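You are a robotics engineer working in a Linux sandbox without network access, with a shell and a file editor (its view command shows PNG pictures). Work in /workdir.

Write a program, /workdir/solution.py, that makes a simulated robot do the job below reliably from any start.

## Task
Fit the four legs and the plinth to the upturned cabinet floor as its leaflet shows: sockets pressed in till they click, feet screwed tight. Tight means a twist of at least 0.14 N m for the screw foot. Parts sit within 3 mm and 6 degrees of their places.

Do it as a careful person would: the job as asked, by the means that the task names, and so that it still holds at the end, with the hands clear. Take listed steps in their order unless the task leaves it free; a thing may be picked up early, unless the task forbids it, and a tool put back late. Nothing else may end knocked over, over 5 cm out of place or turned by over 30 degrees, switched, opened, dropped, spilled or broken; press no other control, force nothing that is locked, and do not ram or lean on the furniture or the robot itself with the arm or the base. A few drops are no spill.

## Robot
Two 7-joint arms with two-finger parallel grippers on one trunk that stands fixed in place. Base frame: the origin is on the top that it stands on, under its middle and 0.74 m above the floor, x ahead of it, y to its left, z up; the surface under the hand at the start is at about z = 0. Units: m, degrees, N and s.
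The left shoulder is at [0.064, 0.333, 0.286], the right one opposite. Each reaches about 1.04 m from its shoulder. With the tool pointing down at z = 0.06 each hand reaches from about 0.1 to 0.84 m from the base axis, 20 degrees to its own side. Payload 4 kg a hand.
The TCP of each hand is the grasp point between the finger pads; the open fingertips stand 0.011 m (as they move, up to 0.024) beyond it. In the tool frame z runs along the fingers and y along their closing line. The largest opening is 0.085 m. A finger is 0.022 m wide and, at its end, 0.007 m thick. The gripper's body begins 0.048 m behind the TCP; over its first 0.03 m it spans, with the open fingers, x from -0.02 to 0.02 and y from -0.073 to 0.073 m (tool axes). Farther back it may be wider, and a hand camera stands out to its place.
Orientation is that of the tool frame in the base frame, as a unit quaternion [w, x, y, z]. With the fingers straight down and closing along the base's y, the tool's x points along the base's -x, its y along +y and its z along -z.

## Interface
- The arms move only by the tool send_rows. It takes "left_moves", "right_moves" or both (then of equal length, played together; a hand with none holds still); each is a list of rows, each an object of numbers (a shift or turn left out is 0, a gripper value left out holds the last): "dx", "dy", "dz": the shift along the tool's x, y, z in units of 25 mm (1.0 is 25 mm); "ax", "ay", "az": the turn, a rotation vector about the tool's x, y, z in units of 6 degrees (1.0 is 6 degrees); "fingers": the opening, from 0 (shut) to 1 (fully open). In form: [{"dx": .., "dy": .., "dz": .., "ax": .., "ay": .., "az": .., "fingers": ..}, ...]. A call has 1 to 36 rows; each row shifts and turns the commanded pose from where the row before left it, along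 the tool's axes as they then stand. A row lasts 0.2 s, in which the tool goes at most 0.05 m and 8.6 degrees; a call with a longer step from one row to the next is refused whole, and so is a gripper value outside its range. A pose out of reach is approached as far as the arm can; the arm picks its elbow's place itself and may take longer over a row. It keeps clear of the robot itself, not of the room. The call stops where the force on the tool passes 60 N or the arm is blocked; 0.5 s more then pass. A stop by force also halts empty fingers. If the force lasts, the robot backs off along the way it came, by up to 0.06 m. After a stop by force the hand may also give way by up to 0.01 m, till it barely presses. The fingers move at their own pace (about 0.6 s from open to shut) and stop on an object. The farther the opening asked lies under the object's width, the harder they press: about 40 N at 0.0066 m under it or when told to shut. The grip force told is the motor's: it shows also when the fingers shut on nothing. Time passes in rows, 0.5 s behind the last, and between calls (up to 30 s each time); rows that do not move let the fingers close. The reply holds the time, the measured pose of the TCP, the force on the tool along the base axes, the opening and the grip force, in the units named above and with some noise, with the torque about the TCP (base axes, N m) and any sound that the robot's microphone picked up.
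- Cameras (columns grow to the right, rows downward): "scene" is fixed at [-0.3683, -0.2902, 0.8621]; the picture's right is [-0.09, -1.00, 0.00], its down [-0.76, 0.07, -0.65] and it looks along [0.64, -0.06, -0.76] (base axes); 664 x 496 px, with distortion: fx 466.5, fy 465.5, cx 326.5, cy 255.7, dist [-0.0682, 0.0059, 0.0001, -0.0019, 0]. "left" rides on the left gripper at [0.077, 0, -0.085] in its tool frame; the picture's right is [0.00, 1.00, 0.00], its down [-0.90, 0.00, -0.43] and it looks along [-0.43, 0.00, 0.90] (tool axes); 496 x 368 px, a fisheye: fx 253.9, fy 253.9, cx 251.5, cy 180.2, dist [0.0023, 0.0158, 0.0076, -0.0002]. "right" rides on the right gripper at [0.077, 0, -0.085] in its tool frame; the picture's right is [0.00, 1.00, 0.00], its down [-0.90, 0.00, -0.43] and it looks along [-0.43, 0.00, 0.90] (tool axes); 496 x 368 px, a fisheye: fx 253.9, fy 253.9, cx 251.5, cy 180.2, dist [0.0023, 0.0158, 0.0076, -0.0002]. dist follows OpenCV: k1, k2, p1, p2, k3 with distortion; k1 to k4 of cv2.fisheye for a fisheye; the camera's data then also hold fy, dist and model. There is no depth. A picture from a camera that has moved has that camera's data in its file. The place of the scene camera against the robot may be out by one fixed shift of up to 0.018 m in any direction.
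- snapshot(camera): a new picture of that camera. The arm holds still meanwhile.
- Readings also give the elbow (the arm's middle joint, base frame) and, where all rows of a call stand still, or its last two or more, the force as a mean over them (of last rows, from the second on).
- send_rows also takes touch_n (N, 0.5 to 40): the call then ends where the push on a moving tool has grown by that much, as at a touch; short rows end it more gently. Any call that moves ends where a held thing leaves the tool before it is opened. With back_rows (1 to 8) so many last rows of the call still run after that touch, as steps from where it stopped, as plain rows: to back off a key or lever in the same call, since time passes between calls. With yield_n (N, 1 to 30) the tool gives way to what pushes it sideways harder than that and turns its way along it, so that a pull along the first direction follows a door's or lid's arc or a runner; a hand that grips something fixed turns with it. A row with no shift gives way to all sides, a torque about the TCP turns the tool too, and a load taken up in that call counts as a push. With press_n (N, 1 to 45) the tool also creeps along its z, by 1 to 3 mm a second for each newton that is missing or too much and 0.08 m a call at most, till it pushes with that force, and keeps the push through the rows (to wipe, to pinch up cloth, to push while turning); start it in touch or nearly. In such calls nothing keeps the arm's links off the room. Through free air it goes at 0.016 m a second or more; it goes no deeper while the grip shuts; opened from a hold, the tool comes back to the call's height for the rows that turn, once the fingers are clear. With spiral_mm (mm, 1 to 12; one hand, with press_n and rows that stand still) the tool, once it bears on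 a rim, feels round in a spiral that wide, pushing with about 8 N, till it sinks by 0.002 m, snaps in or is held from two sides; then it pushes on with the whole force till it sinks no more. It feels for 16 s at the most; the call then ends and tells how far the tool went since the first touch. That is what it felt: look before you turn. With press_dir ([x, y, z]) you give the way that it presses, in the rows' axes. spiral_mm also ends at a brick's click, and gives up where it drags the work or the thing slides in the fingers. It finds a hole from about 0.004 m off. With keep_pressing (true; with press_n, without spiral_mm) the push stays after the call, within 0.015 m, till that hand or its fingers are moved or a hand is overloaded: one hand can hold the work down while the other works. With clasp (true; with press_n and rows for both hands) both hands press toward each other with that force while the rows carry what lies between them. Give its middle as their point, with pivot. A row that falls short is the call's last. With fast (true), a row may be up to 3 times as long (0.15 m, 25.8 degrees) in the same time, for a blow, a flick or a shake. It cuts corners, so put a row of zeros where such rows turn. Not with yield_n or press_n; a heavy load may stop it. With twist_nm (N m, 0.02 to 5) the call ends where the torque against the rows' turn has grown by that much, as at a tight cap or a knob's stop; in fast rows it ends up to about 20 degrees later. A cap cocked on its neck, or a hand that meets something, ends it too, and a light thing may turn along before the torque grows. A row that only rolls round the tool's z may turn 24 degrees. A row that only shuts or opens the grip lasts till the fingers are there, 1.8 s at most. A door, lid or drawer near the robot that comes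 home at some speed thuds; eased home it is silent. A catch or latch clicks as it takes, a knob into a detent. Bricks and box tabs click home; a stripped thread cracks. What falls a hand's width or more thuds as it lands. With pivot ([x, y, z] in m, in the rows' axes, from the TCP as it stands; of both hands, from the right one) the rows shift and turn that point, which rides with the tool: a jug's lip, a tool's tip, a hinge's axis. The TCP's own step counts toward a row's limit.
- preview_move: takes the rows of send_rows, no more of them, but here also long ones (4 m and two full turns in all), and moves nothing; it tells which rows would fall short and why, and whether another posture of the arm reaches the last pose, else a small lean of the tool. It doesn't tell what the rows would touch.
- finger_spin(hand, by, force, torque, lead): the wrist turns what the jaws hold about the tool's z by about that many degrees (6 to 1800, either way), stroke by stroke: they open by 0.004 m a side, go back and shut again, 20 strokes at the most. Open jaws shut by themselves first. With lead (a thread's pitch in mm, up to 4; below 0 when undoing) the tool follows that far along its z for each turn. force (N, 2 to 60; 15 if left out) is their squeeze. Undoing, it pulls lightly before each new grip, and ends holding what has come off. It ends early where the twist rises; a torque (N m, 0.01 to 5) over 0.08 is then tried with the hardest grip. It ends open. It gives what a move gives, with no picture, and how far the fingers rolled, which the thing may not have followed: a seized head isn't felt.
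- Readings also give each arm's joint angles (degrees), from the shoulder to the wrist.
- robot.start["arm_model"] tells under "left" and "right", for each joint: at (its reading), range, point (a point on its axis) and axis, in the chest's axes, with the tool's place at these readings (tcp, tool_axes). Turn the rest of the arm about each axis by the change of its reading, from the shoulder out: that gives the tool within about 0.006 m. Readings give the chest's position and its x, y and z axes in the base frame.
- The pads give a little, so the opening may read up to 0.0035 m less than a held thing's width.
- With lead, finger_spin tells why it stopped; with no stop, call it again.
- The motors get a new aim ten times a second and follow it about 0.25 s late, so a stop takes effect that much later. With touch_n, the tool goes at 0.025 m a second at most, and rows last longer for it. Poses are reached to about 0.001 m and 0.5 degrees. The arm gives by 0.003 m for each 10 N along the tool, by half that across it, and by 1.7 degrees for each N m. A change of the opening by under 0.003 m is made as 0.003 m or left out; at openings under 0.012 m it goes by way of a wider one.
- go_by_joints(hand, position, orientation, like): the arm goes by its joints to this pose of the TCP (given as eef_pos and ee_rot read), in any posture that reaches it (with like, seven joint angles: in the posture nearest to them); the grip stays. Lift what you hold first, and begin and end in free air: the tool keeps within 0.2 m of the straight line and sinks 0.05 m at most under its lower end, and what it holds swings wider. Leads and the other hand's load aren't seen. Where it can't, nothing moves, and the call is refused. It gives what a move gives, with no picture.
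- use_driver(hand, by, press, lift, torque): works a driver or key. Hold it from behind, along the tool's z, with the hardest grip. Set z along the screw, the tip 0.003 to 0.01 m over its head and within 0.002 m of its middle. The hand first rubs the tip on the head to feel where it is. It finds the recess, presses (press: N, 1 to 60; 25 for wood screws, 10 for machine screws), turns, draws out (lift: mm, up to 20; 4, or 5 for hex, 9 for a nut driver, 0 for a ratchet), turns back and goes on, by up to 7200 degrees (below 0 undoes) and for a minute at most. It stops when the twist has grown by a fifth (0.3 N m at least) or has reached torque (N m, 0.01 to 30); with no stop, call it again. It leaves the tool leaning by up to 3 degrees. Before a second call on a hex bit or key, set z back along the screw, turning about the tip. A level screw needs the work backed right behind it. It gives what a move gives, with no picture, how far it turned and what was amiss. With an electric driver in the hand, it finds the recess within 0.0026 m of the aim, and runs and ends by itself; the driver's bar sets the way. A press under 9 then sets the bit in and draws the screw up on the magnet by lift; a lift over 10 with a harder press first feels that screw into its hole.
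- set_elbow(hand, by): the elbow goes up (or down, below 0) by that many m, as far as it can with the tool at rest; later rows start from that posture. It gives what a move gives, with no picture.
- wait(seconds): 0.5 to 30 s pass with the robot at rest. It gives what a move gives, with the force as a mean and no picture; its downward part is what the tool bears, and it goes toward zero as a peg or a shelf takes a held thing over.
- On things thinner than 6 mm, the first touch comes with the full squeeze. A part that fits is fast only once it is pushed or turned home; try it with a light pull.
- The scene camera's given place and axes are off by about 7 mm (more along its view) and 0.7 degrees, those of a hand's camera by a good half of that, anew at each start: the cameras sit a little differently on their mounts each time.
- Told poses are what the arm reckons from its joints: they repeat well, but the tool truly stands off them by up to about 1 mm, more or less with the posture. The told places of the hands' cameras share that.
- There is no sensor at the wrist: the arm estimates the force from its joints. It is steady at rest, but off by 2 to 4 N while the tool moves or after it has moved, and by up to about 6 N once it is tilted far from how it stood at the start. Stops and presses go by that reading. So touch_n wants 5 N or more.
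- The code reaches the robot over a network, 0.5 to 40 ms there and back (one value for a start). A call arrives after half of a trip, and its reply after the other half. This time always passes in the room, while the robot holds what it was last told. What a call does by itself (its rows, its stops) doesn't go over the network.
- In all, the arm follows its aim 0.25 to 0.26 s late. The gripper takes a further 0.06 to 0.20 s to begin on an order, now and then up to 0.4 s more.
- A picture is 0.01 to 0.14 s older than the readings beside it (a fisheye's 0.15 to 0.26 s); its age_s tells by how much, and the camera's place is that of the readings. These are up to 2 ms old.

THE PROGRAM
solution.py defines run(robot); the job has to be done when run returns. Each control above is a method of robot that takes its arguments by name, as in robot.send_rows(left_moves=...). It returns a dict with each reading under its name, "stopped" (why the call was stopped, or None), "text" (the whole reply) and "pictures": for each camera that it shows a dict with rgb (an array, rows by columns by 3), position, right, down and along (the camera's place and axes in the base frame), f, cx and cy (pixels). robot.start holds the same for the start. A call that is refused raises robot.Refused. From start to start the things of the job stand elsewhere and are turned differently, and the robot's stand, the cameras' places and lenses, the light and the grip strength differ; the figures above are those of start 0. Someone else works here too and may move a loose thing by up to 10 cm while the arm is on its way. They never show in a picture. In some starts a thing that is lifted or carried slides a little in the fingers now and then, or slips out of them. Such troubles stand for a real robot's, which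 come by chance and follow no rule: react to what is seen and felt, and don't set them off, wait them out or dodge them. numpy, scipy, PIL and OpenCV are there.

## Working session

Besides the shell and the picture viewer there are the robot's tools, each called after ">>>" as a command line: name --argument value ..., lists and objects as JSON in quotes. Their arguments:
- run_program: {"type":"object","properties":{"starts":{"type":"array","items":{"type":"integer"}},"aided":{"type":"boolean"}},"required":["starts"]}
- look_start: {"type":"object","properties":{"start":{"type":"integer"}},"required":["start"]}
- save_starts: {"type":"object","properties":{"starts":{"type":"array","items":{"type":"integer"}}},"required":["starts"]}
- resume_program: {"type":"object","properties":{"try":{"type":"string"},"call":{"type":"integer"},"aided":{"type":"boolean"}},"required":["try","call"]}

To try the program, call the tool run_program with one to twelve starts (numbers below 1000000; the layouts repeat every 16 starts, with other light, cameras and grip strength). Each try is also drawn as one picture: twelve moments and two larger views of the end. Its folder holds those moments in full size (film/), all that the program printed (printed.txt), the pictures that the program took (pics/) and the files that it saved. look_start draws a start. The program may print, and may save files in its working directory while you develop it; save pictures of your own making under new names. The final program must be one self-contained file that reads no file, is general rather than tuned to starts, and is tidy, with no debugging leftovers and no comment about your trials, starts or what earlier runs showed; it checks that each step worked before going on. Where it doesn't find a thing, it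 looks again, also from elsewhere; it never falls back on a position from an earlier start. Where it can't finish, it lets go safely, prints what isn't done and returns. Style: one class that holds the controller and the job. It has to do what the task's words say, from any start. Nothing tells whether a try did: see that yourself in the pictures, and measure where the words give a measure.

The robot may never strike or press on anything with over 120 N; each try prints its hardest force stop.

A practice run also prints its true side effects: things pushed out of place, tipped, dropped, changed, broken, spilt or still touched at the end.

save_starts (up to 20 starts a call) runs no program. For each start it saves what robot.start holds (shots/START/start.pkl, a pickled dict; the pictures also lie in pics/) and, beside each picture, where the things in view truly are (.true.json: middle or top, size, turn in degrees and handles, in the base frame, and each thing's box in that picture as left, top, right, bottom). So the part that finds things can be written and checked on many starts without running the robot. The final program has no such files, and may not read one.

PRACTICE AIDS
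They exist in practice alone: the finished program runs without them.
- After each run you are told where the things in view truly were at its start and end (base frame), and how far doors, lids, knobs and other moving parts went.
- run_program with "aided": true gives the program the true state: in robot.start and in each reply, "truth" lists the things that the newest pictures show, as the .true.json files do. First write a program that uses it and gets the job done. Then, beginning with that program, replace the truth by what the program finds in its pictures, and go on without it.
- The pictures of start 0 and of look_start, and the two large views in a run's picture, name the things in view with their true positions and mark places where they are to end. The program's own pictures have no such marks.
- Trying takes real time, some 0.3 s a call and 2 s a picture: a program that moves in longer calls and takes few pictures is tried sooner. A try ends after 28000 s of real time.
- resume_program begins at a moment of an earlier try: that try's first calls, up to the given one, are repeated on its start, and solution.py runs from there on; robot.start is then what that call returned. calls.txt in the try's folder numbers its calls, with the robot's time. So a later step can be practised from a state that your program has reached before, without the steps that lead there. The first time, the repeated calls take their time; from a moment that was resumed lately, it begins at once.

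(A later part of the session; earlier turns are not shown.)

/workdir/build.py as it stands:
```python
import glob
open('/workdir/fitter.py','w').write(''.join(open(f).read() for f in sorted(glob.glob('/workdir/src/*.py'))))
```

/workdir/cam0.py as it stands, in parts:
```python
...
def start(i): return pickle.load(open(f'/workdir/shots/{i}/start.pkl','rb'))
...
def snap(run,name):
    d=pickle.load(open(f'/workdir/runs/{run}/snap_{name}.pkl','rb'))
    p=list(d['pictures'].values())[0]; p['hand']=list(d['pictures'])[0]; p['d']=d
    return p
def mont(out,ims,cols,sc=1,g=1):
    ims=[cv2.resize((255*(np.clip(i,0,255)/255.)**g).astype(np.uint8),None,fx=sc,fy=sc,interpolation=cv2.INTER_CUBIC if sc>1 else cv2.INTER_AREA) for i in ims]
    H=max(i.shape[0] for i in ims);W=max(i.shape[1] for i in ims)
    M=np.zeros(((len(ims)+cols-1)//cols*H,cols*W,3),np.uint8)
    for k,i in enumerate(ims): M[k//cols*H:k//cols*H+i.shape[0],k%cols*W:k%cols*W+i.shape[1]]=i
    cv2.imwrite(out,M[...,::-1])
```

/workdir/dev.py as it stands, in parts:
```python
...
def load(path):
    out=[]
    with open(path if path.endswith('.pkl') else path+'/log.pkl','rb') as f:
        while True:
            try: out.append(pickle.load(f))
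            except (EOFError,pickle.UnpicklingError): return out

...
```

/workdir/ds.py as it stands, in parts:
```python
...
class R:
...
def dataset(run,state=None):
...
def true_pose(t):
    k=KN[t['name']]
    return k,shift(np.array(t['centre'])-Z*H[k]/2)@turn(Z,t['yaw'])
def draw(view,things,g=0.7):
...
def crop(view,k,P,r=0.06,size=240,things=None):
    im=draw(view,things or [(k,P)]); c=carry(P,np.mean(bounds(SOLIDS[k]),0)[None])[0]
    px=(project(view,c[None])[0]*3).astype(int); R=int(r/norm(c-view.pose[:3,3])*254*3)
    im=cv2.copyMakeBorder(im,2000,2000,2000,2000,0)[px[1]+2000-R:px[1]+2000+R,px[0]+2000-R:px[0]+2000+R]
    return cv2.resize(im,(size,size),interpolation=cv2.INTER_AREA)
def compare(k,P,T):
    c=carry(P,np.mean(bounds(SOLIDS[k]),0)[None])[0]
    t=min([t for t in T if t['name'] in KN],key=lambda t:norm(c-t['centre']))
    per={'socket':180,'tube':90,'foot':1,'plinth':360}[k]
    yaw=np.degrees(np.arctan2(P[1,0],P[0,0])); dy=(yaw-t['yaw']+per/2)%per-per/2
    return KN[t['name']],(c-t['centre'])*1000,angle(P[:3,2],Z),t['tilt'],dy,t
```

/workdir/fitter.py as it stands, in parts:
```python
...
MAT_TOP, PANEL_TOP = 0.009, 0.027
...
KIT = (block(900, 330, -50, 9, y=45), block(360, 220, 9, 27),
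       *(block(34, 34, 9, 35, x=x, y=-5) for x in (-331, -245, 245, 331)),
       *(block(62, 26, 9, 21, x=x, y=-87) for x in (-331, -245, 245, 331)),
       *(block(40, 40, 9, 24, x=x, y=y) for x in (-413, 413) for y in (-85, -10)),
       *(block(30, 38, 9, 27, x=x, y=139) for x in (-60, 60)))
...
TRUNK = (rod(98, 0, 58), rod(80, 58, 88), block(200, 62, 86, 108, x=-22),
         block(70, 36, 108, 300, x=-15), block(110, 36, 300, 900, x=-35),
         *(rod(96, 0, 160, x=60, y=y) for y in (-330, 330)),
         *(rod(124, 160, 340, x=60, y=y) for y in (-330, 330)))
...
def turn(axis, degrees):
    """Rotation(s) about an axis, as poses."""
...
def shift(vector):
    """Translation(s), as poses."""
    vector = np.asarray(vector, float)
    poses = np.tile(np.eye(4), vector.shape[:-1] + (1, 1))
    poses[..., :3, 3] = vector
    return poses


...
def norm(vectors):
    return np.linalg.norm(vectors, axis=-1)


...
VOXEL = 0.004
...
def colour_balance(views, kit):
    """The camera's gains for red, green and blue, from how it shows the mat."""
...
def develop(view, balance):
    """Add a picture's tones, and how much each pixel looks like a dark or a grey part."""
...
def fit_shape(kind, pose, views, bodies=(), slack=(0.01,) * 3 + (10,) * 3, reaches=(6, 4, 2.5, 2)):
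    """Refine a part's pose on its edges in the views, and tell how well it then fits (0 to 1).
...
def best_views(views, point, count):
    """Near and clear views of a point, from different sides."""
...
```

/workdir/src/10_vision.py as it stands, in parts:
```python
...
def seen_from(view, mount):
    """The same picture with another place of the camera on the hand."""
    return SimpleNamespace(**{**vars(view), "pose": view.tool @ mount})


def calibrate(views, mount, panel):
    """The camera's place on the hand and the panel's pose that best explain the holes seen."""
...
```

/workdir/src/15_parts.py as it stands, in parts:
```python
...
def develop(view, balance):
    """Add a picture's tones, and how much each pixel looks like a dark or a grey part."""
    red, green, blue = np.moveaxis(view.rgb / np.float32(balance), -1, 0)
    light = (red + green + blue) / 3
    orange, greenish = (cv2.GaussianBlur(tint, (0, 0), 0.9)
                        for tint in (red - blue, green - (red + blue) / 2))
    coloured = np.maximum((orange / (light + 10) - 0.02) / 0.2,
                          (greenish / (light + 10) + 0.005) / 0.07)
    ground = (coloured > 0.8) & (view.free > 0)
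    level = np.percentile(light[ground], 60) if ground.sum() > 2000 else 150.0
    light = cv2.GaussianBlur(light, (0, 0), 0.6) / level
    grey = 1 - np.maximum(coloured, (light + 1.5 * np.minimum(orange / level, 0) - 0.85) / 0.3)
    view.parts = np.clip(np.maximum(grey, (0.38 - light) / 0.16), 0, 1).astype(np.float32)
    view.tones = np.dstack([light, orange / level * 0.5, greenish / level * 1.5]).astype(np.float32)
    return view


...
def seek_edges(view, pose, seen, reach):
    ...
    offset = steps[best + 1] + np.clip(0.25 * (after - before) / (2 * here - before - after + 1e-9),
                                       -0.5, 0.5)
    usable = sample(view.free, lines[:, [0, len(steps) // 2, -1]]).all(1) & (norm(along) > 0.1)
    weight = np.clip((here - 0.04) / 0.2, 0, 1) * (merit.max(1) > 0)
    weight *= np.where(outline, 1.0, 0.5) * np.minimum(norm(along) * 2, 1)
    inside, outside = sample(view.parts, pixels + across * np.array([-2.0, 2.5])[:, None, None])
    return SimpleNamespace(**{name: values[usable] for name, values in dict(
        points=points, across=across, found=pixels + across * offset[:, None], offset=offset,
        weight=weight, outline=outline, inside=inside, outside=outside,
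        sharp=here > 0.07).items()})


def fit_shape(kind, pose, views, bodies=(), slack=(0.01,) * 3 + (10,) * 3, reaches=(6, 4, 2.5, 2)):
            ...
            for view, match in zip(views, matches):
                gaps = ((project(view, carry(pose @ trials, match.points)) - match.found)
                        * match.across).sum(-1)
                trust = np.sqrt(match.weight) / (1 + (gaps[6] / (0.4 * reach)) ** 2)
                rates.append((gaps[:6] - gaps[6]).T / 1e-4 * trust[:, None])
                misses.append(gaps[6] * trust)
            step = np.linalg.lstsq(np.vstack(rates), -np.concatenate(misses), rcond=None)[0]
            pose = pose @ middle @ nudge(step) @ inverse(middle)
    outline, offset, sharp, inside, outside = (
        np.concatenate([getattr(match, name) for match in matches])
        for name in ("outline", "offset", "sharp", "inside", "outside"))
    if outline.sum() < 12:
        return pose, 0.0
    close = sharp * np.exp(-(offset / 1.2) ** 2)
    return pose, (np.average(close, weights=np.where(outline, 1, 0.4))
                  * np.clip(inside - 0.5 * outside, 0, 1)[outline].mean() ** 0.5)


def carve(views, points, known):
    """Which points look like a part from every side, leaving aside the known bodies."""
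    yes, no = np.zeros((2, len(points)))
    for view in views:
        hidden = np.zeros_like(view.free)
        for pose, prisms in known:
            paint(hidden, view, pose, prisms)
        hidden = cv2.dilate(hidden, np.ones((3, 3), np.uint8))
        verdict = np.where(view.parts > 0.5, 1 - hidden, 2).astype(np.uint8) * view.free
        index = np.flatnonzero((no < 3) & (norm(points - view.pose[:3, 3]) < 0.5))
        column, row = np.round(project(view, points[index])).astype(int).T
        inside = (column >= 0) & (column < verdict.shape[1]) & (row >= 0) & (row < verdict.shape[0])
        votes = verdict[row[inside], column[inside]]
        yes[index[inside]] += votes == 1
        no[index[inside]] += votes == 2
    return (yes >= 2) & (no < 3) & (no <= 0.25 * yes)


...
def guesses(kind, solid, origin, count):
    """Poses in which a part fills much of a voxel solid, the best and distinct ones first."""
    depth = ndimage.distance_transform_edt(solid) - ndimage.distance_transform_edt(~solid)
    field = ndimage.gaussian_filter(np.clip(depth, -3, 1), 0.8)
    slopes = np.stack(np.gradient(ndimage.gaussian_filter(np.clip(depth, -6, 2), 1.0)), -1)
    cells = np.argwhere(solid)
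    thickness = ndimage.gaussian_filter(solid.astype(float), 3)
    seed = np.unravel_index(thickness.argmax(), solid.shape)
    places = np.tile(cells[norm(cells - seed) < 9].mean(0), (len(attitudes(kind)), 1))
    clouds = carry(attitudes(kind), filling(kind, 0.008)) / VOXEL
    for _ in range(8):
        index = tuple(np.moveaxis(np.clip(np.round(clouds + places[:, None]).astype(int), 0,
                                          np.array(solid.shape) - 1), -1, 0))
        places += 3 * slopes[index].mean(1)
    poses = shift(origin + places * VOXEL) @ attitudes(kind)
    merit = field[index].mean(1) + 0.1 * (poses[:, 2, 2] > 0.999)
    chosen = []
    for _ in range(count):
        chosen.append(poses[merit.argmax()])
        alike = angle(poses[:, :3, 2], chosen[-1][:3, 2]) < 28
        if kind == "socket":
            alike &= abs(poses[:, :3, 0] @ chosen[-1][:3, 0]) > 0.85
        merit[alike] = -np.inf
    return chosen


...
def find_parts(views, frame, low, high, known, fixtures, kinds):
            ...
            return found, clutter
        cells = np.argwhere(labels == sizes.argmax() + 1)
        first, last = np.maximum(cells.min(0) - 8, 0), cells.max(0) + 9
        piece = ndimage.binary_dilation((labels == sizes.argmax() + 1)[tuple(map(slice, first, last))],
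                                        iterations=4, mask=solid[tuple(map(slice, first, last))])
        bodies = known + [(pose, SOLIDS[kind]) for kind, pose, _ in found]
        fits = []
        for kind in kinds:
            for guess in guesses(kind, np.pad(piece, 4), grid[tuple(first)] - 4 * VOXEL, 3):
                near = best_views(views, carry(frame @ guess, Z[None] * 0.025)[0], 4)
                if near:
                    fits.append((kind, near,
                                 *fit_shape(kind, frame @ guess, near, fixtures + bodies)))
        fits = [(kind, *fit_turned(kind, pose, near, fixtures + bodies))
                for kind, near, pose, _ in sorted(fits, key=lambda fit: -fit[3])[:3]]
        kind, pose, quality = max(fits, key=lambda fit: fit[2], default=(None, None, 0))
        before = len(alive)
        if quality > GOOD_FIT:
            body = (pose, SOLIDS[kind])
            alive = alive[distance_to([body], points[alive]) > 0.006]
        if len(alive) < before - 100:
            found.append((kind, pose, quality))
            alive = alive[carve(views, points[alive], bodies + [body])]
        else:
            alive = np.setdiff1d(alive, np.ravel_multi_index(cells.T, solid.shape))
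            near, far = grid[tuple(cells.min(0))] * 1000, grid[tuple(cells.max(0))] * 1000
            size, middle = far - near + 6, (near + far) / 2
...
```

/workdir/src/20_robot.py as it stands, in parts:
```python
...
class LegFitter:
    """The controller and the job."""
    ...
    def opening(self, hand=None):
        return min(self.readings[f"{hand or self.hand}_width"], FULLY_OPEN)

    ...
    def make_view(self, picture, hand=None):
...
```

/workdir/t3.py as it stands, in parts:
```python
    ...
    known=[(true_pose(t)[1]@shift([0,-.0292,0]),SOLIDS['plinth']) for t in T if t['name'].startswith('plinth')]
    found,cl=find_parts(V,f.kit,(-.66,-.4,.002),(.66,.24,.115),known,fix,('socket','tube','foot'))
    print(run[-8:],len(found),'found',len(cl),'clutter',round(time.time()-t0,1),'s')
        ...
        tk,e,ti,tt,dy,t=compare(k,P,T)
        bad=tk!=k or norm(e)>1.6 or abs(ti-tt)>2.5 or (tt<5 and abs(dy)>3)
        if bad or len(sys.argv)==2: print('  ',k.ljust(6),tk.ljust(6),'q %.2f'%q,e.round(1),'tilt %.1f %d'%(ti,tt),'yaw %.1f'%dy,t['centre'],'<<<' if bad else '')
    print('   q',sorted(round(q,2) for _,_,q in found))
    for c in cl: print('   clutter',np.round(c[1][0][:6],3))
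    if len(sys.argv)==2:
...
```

View /workdir/v/a.png

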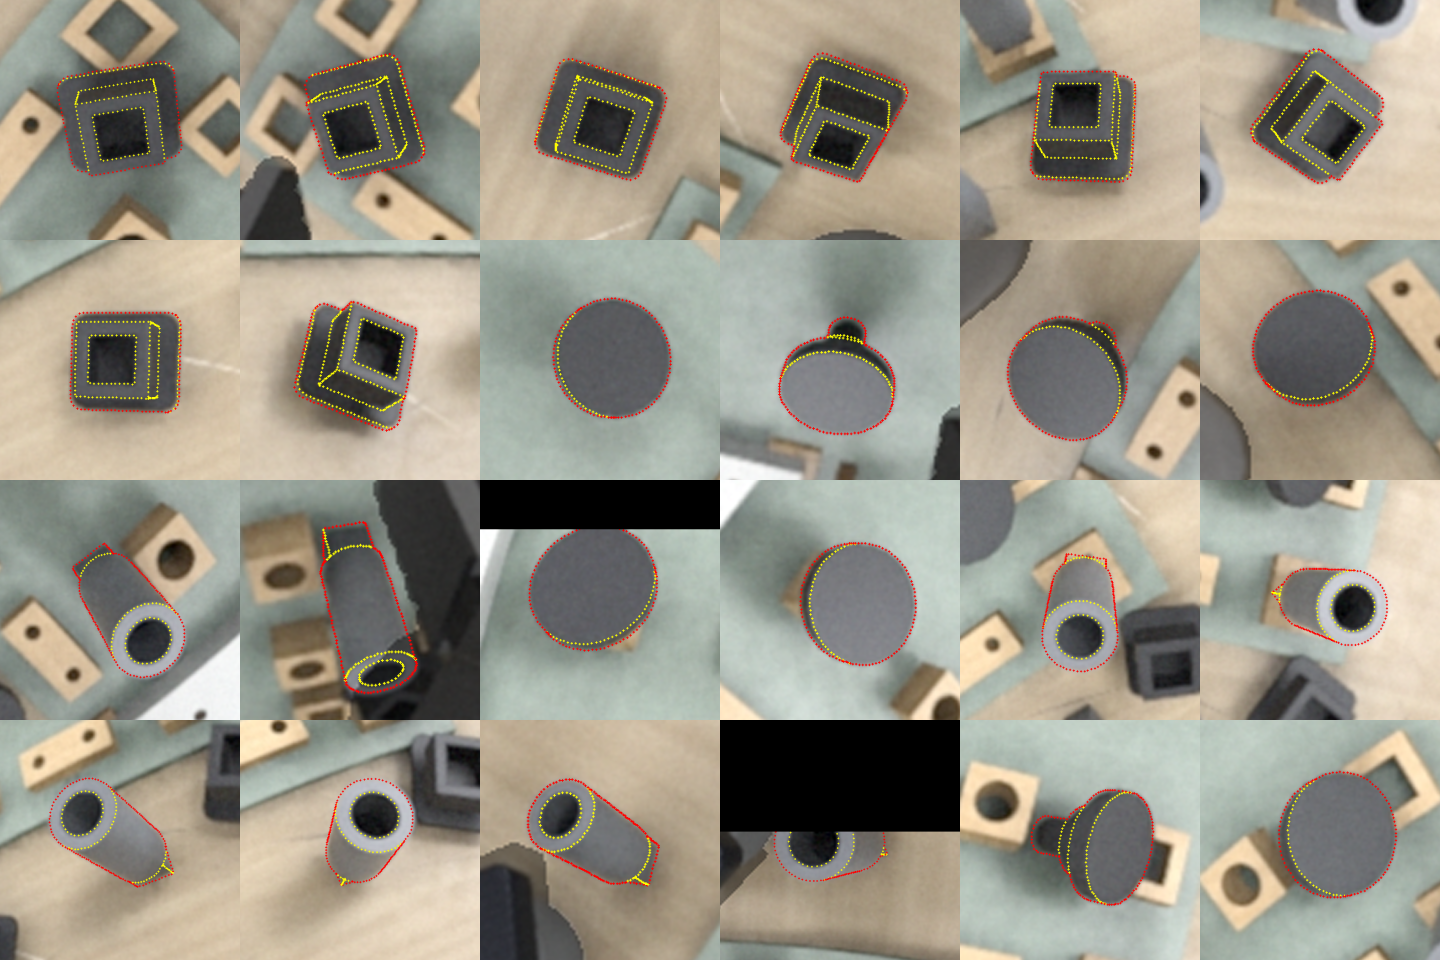

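```bash
cd /workdir && sed -i 's/sorted(round(q,2) for _,_,q in found)/np.sort([q for _,_,q in found]).round(2)/' t3.py && (OMP_NUM_THREADS=1 python3 t3.py 1 2 3 4 > v/o1 2>&1 & OMP_NUM_THREADS=1 python3 t3.py 5 6 7 8 >v/o2 2>&1; wait; cat v/o1 v/o2)
```

```text
9_start1 10 found 2 clutter 12.4 s
   foot   foot   q 0.77 [-0.1 -0.6 -1.7] tilt 0.8 0 yaw -0.1 [0.175, -0.354, 0.024] <<<
   foot   foot   q 0.76 [-0.3 -0.2 -1.8] tilt 0.9 0 yaw -0.4 [0.045, -0.214, 0.024] <<<
   tube   tube   q 0.62 [-0.9 -0.  -1. ] tilt 0.7 0 yaw -6.8 [0.667, -0.732, 0.052] <<<
   tube   tube   q 0.70 [-0.4 -0.2 -0.8] tilt 0.1 0 yaw -16.3 [0.702, -0.646, 0.052] <<<
   q [0.6  0.62 0.7  0.7  0.71 0.72 0.72 0.76 0.76 0.77]
   clutter [-0.41   0.096  0.025  0.027  0.     0.054]
   clutter [ 0.244 -0.006  0.027  0.025  0.     0.078]
9_start2 12 found 1 clutter 12.4 s
   tube   tube   q 0.57 [ 0.2 -0.4 -1. ] tilt 0.3 0 yaw -5.0 [0.687, -0.711, 0.052] <<<
   q [0.57 0.63 0.64 0.66 0.66 0.67 0.67 0.67 0.71 0.72 0.73 0.75]
   clutter [ 0.564 -0.376  0.015  0.027  0.     0.118]
9_start3 8 found 4 clutter 11.3 s
   foot   foot   q 0.54 [ 1.7 -0.3  1.2] tilt 3.4 0 yaw -0.2 [0.035, -0.209, 0.024] <<<
   socket socket q 0.55 [ 0.1  1.5 -1.1] tilt 0.4 0 yaw 0.3 [0.59, -0.643, 0.03] <<<
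   foot   foot   q 0.67 [-0.3  0.4 -0. ] tilt 3.6 0 yaw -0.2 [0.648, -0.585, 0.035] <<<
   tube   tube   q 0.56 [-0.7  0.6 -0.2] tilt 0.5 0 yaw -8.0 [0.198, -0.4, 0.043] <<<
   tube   tube   q 0.51 [ 0.3  0.7 -1. ] tilt 0.5 0 yaw 5.2 [0.591, -0.786, 0.043] <<<
   q [0.51 0.51 0.52 0.54 0.55 0.56 0.58 0.67]
   clutter [ 0.198 -0.184  0.029  0.027  0.     0.05 ]
   clutter [ 0.244 -0.006  0.027  0.025  0.     0.078]
   clutter [-0.266  0.044  0.017  0.015  0.     0.102]
   clutter [ 0.414 -0.01   0.017  0.017  0.     0.106]
9_start4 10 found 3 clutter 12.6 s
   socket socket q 0.72 [ 1.1 -1.2 -1.2] tilt 0.2 0 yaw -0.1 [0.467, -0.634, 0.019] <<<
   socket socket q 0.79 [ 0.   0.9 -2.7] tilt 0.6 0 yaw 0.2 [0.09, -0.233, 0.019] <<<
   socket socket q 0.70 [ 0.8  1.1 -1.3] tilt 24.4 24 yaw -0.6 [0.145, -0.021, 0.028] <<<
   foot   foot   q 0.81 [ 0.3  1.7 -2.4] tilt 1.0 0 yaw -0.2 [0.03, -0.161, 0.024] <<<
   tube   tube   q 0.72 [ 0.   0.3 -2.2] tilt 0.5 0 yaw 0.0 [0.173, -0.377, 0.043] <<<
   tube   tube   q 0.62 [ 1.  -0.7 -1.1] tilt 0.1 0 yaw -6.7 [0.718, -0.7, 0.043] <<<
   q [0.61 0.62 0.7  0.72 0.72 0.74 0.75 0.77 0.79 0.81]
   clutter [ 0.244 -0.004  0.027  0.027  0.     0.078]
   clutter [ 0.396 -0.048  0.019  0.019  0.     0.11 ]
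   clutter [ 0.34  -0.364  0.019  0.023  0.     0.118]
8_start5 10 found 2 clutter 11.5 s
   socket socket q 0.55 [-0.5  0.3 -1.6] tilt 0.5 0 yaw -0.3 [0.406, -0.498, 0.019] <<<
   tube   tube   q 0.58 [ 1.1  0.  -0.3] tilt 0.3 0 yaw 3.9 [0.043, -0.229, 0.043] <<<
   q [0.53 0.55 0.56 0.57 0.58 0.6  0.66 0.66 0.67 0.67]
   clutter [ 0.356 -0.108  0.031  0.027  0.     0.066]
   clutter [-0.246  0.11   0.017  0.013  0.     0.102]
9_start6 12 found 0 clutter 11.9 s
   tube   tube   q 0.62 [-0.7 -0.1  0. ] tilt 0.3 0 yaw -4.1 [0.272, -0.071, 0.052] <<<
   q [0.6  0.62 0.64 0.66 0.69 0.7  0.71 0.72 0.72 0.75 0.76 0.78]
9_start7 11 found 0 clutter 11.1 s
   tube   tube   q 0.56 [-0.3 -1.  -0.5] tilt 1.2 0 yaw 7.1 [0.212, -0.377, 0.043] <<<
   tube   tube   q 0.53 [-0.6  1.  -0.9] tilt 0.6 0 yaw -4.2 [0.702, -0.646, 0.052] <<<
   q [0.51 0.53 0.56 0.59 0.61 0.61 0.62 0.63 0.63 0.68 0.69]
9_start8 12 found 1 clutter 12.5 s
   tube   tube   q 0.58 [ 0.2  0.  -0.1] tilt 0.3 0 yaw -7.9 [0.495, -0.745, 0.043] <<<
   q [0.58 0.58 0.6  0.69 0.7  0.71 0.73 0.77 0.78 0.78 0.81 0.81]
   clutter [0.068 0.206 0.015 0.033 0.    0.118]
```

```bash
cd /workdir && cat > t4.py <<'E'
from ds import *
from cam0 import mont
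ims=[]
for run,c in (('runs/009_start1',(.587,-.523,.035)),('runs/009_start1',(.195,.011,.028)),('runs/009_start3',(.587,-.523,.035)),('runs/009_start3',(.259,-.125,.052)),('runs/009_start4',(.662,-.661,.052)),('runs/009_start7',(.575,-.806,.043))):
    f,V,T=dataset(run); b=colour_balance(V,f.kit)
    for v in V: develop(v,b)
    t=min(T,key=lambda t:norm(np.array(t['centre'])-c)); k,P=true_pose(t)
    near=best_views(V,P[:3,3]+.025*Z,4); fix=[(f.kit,KIT),(np.eye(4),TRUNK)]
    P2,q=fit_shape(k,P,near,fix); print(run,k,q,compare(k,P2,T)[1:5],[round(fit_shape(k,P2,[v],fix)[1],2) for v in near])
    ims+=[crop(v,k,P2) for v in near]
    for v in near[:2]:
        w=SimpleNamespace(**vars(v)); w.rgb=np.dstack([255-255*v.parts]*3); ims.append(crop(w,k,P2))
mont('v/a.png',ims,6,1)
E
python3 t4.py
```

```text
runs/009_start1 foot 0.7120284380683908 (array([-0.70211962, -1.05442106, -0.85338619]), np.float64(0.6256839601873703), 0, np.float64(-0.33032187840476723)) [np.float64(0.78), np.float64(0.75), np.float64(0.87), np.float64(0.84)]
runs/009_start1 socket 0.7041017356239214 (array([ 0.14099691,  0.59032037, -0.95747965]), np.float64(0.8465432456886373), 0, np.float64(-0.31702137852030887)) [np.float64(0.73), np.float64(0.76), np.float64(0.78), np.float64(0.82)]
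runs/009_start3 foot 0.64468007540589 (array([-0.28275674,  1.03497026, -0.44497501]), np.float64(0.8807766362514334), 0, np.float64(-0.484825881787458)) [np.float64(0.65), np.float64(0.78), np.float64(0.78), np.float64(0.8)]
runs/009_start3 tube 0.47483991088108946 (array([-0.88719703,  0.47991922,  0.42339641]), np.float64(0.3686945103419048), 0, np.float64(0.46225215695139354)) [np.float64(0.59), np.float64(0.61), np.float64(0.62), np.float64(0.52)]
runs/009_start4 tube 0.6351334664429606 (array([ 0.75534937, -0.77179786, -0.88349562]), np.float64(0.4450249533540568), 0, np.float64(-1.6591026440179633)) [np.float64(0.67), np.float64(0.47), np.float64(0.8), np.float64(0.68)]
runs/009_start7 tube 0.5110347216050947 (array([ 0.08217698,  0.33422827, -0.34225437]), np.float64(0.14794852132728306), 0, np.float64(-0.05890290237875462)) [np.float64(0.61), np.float64(0.4), np.float64(0.67), np.float64(0.74)]
```

View /workdir/v/a.png

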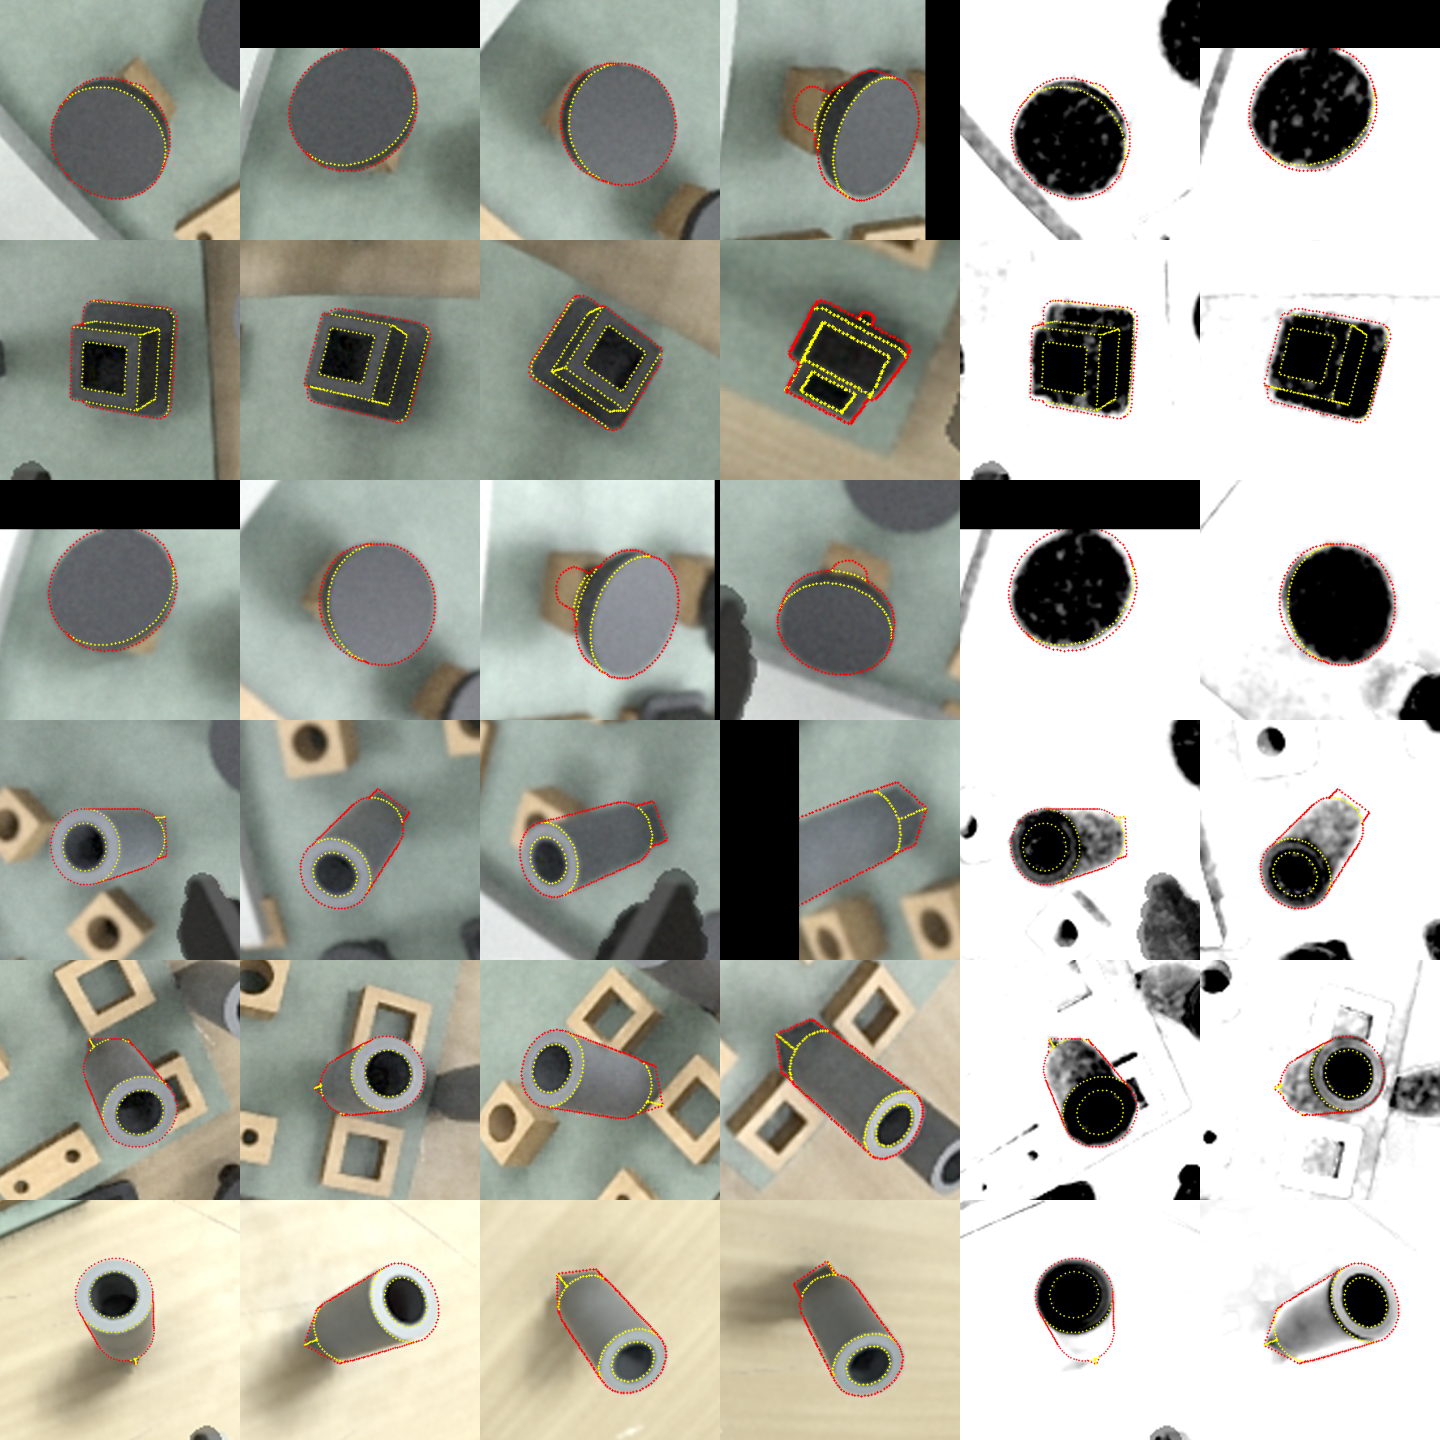

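```bash
cd /workdir && python3 - <<'E'
s=open('/workdir/src/15_parts.py').read()
old=s[s.index("    coloured = np.maximum((orange"):s.index("    view.tones =")]
s=s.replace(old,'''    tint = np.maximum(orange / 0.31, greenish / 0.085)
    ground = (tint > 0.7 * light + 10) & (view.free > 0)
    level = np.percentile(light[ground], 60) if ground.sum() > 2000 else 150.0
    light = cv2.GaussianBlur(light, (0, 0), 0.6) / level
    white = light + 1.5 * np.minimum(orange / level, 0)
    view.parts = np.clip(np.minimum(1.35 - 1.6 * tint / level, (1.15 - white) / 0.3),
                         0, 1).astype(np.float32)
''')
old=s[s.index("    outline, offset, sharp, inside, outside = ("):s.index("def carve")]
s=s.replace(old,'''    if sum(match.outline.sum() for match in matches) < 12:
        return pose, 0.0
    agreed = np.concatenate([agreement(match) for match in matches])
    outline, contrast = (np.concatenate([getattr(match, name) for match in matches])
                         for name in ("outline", "contrast"))
    return pose, (np.average(agreed, weights=np.where(outline, 1, 0.4))
                  * np.clip(contrast, 0, 1)[outline].mean() ** 0.3)


''')
s=s.replace('''weight=weight, outline=outline, inside=inside, outside=outside,
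        sharp=here > 0.07).items()})
''','''weight=weight, outline=outline, contrast=inside - 0.5 * outside,
        sharp=here > 0.07).items()})


def agreement(match):
    """How well each edge point meets an edge, once a small shift of the whole view is taken out."""
    weighted = match.across * match.weight[:, None]
    slip = np.linalg.solve(weighted.T @ match.across + 4 * np.eye(2), weighted.T @ match.offset)
    return match.sharp * np.exp(-(match.offset - match.across @ slip) ** 2)
''')
s=s.replace('''    merit = field[index].mean(1) + 0.1 * (poses[:, 2, 2] > 0.999)
    chosen = []
    for _ in range(count):
        chosen.append(poses[merit.argmax()])
''','''    merit, upright = field[index].mean(1), poses[:, 2, 2] > 0.999
    poses[upright, 2, 3] = MAT_TOP / 2 + (poses[upright, 2, 3] > 0.03) * (poses[upright, 2, 3] - MAT_TOP / 2)
    chosen = []
    for first in np.arange(count) == 0:
        chosen.append(poses[(merit + 9 * first * upright).argmax()])
''')
s=s.replace("grid[tuple(first)] - 4 * VOXEL, 3)","grid[tuple(first)] - 4 * VOXEL, 4)")
s=s.replace("        before = len(alive)\n","        before = len(alive)\n        if DEBUG: DEBUG(fits, cells)\n")
s="DEBUG = None\n"+s
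open('/workdir/src/15_parts.py','w').write(s)
s=open('/workdir/t3.py').read()
s=s.replace("    found,cl=","""    wrong=[]
    def dbg(fits,cells):
        for k,P,q in fits:
            tk,e,ti,tt,dy,t=compare(k,P,T)
            if tk!=k or norm(e)>5 or abs(ti-tt)>8 or (k=='socket' and tt<5 and abs(dy)>10): wrong.append(round(float(q),2))
    fitter.DEBUG=dbg
    found,cl=""").replace("    for c in cl:","    print('   wrong',sorted(wrong)[-6:])\n    for c in cl:").replace("norm(e)>1.6","norm(e)>2.5").replace("abs(dy)>3)","abs(dy)>3 and k!='tube')")
open('/workdir/t3.py','w').write(s)
E
python3 build.py; cat > all3.sh <<'E'
(OMP_NUM_THREADS=1 python3 t3.py 0 1 2 3 4 9 10 11 > v/o1 2>&1 & OMP_NUM_THREADS=1 python3 t3.py 5 6 7 8 12 13 14 15 >v/o2 2>&1; wait; cat v/o1 v/o2)
E
sh all3.sh
```

```text
8_start0 12 found 2 clutter 18.1 s
   q [0.64 0.67 0.69 0.7  0.7  0.72 0.73 0.73 0.74 0.78 0.81 0.86]
   wrong [0.44, 0.44, 0.47, 0.47, 0.49, 0.49]
   clutter [0.118 0.198 0.069 0.041 0.    0.118]
   clutter [-0.026  0.202  0.057  0.037  0.     0.118]
9_start1 12 found 2 clutter 17.4 s
   q [0.74 0.74 0.75 0.75 0.76 0.76 0.81 0.82 0.83 0.84 0.84 0.85]
   wrong [0.51, 0.53, 0.54, 0.55, 0.55, 0.55]
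   clutter [0.116 0.2   0.071 0.039 0.    0.118]
   clutter [-0.034  0.21   0.049  0.029  0.     0.114]
9_start2 12 found 2 clutter 17.4 s
   q [0.72 0.74 0.75 0.75 0.75 0.77 0.78 0.79 0.79 0.81 0.83 0.87]
   wrong [0.47, 0.48, 0.48, 0.49, 0.49, 0.56]
   clutter [0.116 0.2   0.067 0.039 0.    0.118]
   clutter [-0.022  0.202  0.061  0.037  0.     0.118]
9_start3 12 found 3 clutter 18.6 s
   foot   foot   q 0.63 [1.6 0.8 0.5] tilt 6.9 0 yaw -0.0 [0.035, -0.209, 0.024] <<<
   q [0.58 0.59 0.63 0.64 0.65 0.65 0.65 0.65 0.66 0.68 0.75 0.76]
   wrong [0.44, 0.44, 0.44, 0.44, 0.45, 0.47]
   clutter [-0.034  0.212  0.049  0.027  0.     0.118]
   clutter [0.066 0.208 0.013 0.023 0.    0.114]
   clutter [0.124 0.222 0.043 0.013 0.    0.062]
9_start4 12 found 5 clutter 19.6 s
   socket socket q 0.81 [ 0.   0.9 -2.7] tilt 0.6 0 yaw 0.2 [0.09, -0.233, 0.019] <<<
   foot   foot   q 0.86 [ 0.3  1.8 -2.3] tilt 1.0 0 yaw -0.1 [0.03, -0.161, 0.024] <<<
   q [0.71 0.73 0.78 0.79 0.79 0.8  0.81 0.83 0.84 0.86 0.88 0.89]
   wrong [0.48, 0.5, 0.51, 0.51, 0.53, 0.64]
   clutter [0.116 0.198 0.067 0.041 0.    0.118]
   clutter [-0.044  0.218  0.043  0.021  0.     0.102]
   clutter [-0.01   0.184  0.033  0.027  0.     0.118]
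   clutter [ 0.54  -0.378  0.019  0.025  0.     0.118]
   clutter [ 0.354 -0.374  0.021  0.025  0.     0.118]
8_start5 12 found 4 clutter 19.3 s
   q [0.63 0.63 0.65 0.68 0.68 0.68 0.69 0.69 0.7  0.71 0.75 0.77]
   wrong [0.35, 0.35, 0.35, 0.4, 0.46, 0.49]
   clutter [0.112 0.208 0.067 0.031 0.    0.118]
   clutter [ 0.552 -0.378  0.031  0.025  0.     0.086]
   clutter [-0.024  0.206  0.059  0.033  0.     0.118]
   clutter [ 0.5   -0.38   0.023  0.023  0.     0.07 ]
9_start6 12 found 4 clutter 20.2 s
   q [0.66 0.75 0.75 0.76 0.77 0.77 0.8  0.81 0.81 0.82 0.84 0.87]
   wrong [0.45, 0.46, 0.49, 0.5, 0.5, 0.53]
   clutter [0.136 0.21  0.047 0.029 0.    0.102]
   clutter [0.068 0.202 0.015 0.033 0.    0.114]
   clutter [0.136 0.222 0.035 0.017 0.    0.118]
   clutter [0.014 0.2   0.013 0.023 0.    0.118]
9_start7 11 found 7 clutter 20.4 s
   q [0.69 0.73 0.73 0.73 0.74 0.74 0.76 0.76 0.79 0.8  0.84]
   wrong [0.4, 0.42, 0.46, 0.46, 0.54, 0.56]
   clutter [0.114 0.2   0.069 0.039 0.    0.118]
   clutter [ 0.526 -0.37   0.081  0.033  0.     0.094]
   clutter [-0.034  0.2    0.049  0.039  0.     0.118]
   clutter [-0.388 -0.008  0.031  0.027  0.     0.082]
   clutter [-0.404 -0.386  0.067  0.017  0.     0.038]
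   clutter [ 0.34  -0.362  0.027  0.033  0.     0.118]
   clutter [ 0.368 -0.386  0.015  0.017  0.     0.046]
9_start8 12 found 3 clutter 17.5 s
   q [0.74 0.74 0.74 0.75 0.75 0.76 0.78 0.84 0.85 0.85 0.86 0.87]
   wrong [0.46, 0.48, 0.48, 0.49, 0.49, 0.57]
   clutter [0.114 0.2   0.069 0.039 0.    0.118]
   clutter [-0.032  0.2    0.051  0.039  0.     0.118]
   clutter [-0.578 -0.358  0.029  0.029  0.     0.086]
```

```bash
cd /workdir && cat meas.py; python3 - <<'E'
from cam0 import *
p=snap('006_start0','p0'); print(p['d'].keys())
E
```

```text
from calib1 import *
def S(n,run='006_start0'):
    p=own(snap(run,n)); return fix(p,np.load(f'v/cal6{p["hand"][0]}1.npy'))
def rect(p,O,a,b,ra,rb,res,tick=0.01,g=0.6):
    A,B=np.meshgrid(np.arange(ra[0],ra[1],res),np.arange(rb[1],rb[0],-res))
    X=O+A.reshape(-1,1)*a+B.reshape(-1,1)*b
    uv=proj(p,X).reshape(*A.shape,2).astype(np.float32)
    im=cv2.remap((255*(p['rgb']/255.)**g).astype(np.uint8),uv[...,0],uv[...,1],cv2.INTER_CUBIC); o=im.copy()
    for t in np.arange(np.ceil(ra[0]/tick)*tick,ra[1],tick):
        x=int(round((t-ra[0])/res)); cv2.line(o,(x,0),(x,2000),(255,0,0)); cv2.putText(im,'%d'%round(t*1e3),(x+1,10),0,.35,(0,0,255));cv2.putText(o,'%d'%round(t*1e3),(x+1,10),0,.35,(0,0,255))
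    for t in np.arange(np.ceil(rb[0]/tick)*tick,rb[1],tick):
        y=int(round((rb[1]-t)/res)); cv2.line(o,(0,y),(2000,y),(255,0,0)); cv2.putText(im,'%d'%round(t*1e3),(0,y-1),0,.35,(0,0,255));cv2.putText(o,'%d'%round(t*1e3),(0,y-1),0,.35,(0,0,255))
    return cv2.addWeighted(im,.65,o,.35,0)
X,Y,Z=np.eye(3)
if __name__=='__main__':
    ims=[]
    for n,dz in (('s90',0),('u0',0),('f90',0)):
        p=S(n); O=np.array(p['d']['right_eef_pos'])+[0.0007,0.0019,0.0015+dz]
        ims.append(rect(p,O,X,-Y,(-0.035,0.035),(-0.085,0.005),0.00015,0.005))
    p=S('p1'); ims.append(rect(p,C*[1,1,0]+0.058*Z,u,v,(0.1,0.17),(0.125,0.215),0.00015,0.005))
    p=S('a7','005_start0'); ims.append(rect(p,C*[1,1,0]+0.055*Z+0.135*u-0.045*v,u,v,(-0.035,0.035),(-0.045,0.045),0.00015,0.005,0.45))
    p=S('b8','005_start0'); ims.append(rect(p,C*[1,1,0]+0.120*Z+0.135*u-0.045*v,u,v,(-0.035,0.035),(-0.045,0.045),0.00015,0.005))
    mont('v/a.png',ims,3)
dict_keys(['stopped', 'text', 'clock', 'left_eef_pos', 'left_ee_rot', 'left_wrist_force', 'left_mean force', 'left_ft_torque', 'left_width', 'left_gripper_force', 'left_joint angles', 'left_elbow', 'right_eef_pos', 'right_ee_rot', 'right_wrist_force', 'right_mean force', 'right_ft_torque', 'right_width', 'right_gripper_force', 'right_joint angles', 'right_elbow', "right joints allow a turn about the tool's z of", 'chest position', 'chest axes', 'truth', 'pictures', 'taken'])
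```

```bash
cd /workdir && cat >> ds.py <<'E'
def old_views(run,names,f=None):
    if f is None:
        r=R(); r.start=pickle.load(open('/workdir/shots/0/start.pkl','rb')); f=LegFitter(r)
    V=[]
    for n in names:
        d=pickle.load(open(f'/workdir/runs/{run}/snap_{n}.pkl','rb')); f.readings.update(d); h=list(d['pictures'])[0]
        v=f.make_view(d['pictures'][h],h); v.truth=d.get('truth'); v.width=f.opening(h); V.append(v)
    return f,V
def old_setup():
    f,V=old_views('006_start0',[f'cr{i}' for i in range(7)])
    m,P,c,e=calibrate(V,f.mounts['right'],shift([.4174,-.347,0])@turn(Z,-45)); f.mounts['right']=m; f.kit=f.panel=P
    f.bal=colour_balance([seen_from(v,m) for v in V],P)
    return f
E
cat > t5.py <<'E'
from ds import *
from cam0 import mont
f=old_setup()
_,V=old_views('006_start0',['p0','p1','p2','p3'],f); V=[develop(v,f.bal) for v in V]
P=f.kit@shift([0,.139,.009])
ims=[draw(v,[('plinth',P)],0.55) for v in V]
mont('v/a.png',ims,2,0.6)
E
python3 t5.py
```

```text
(no output)
```

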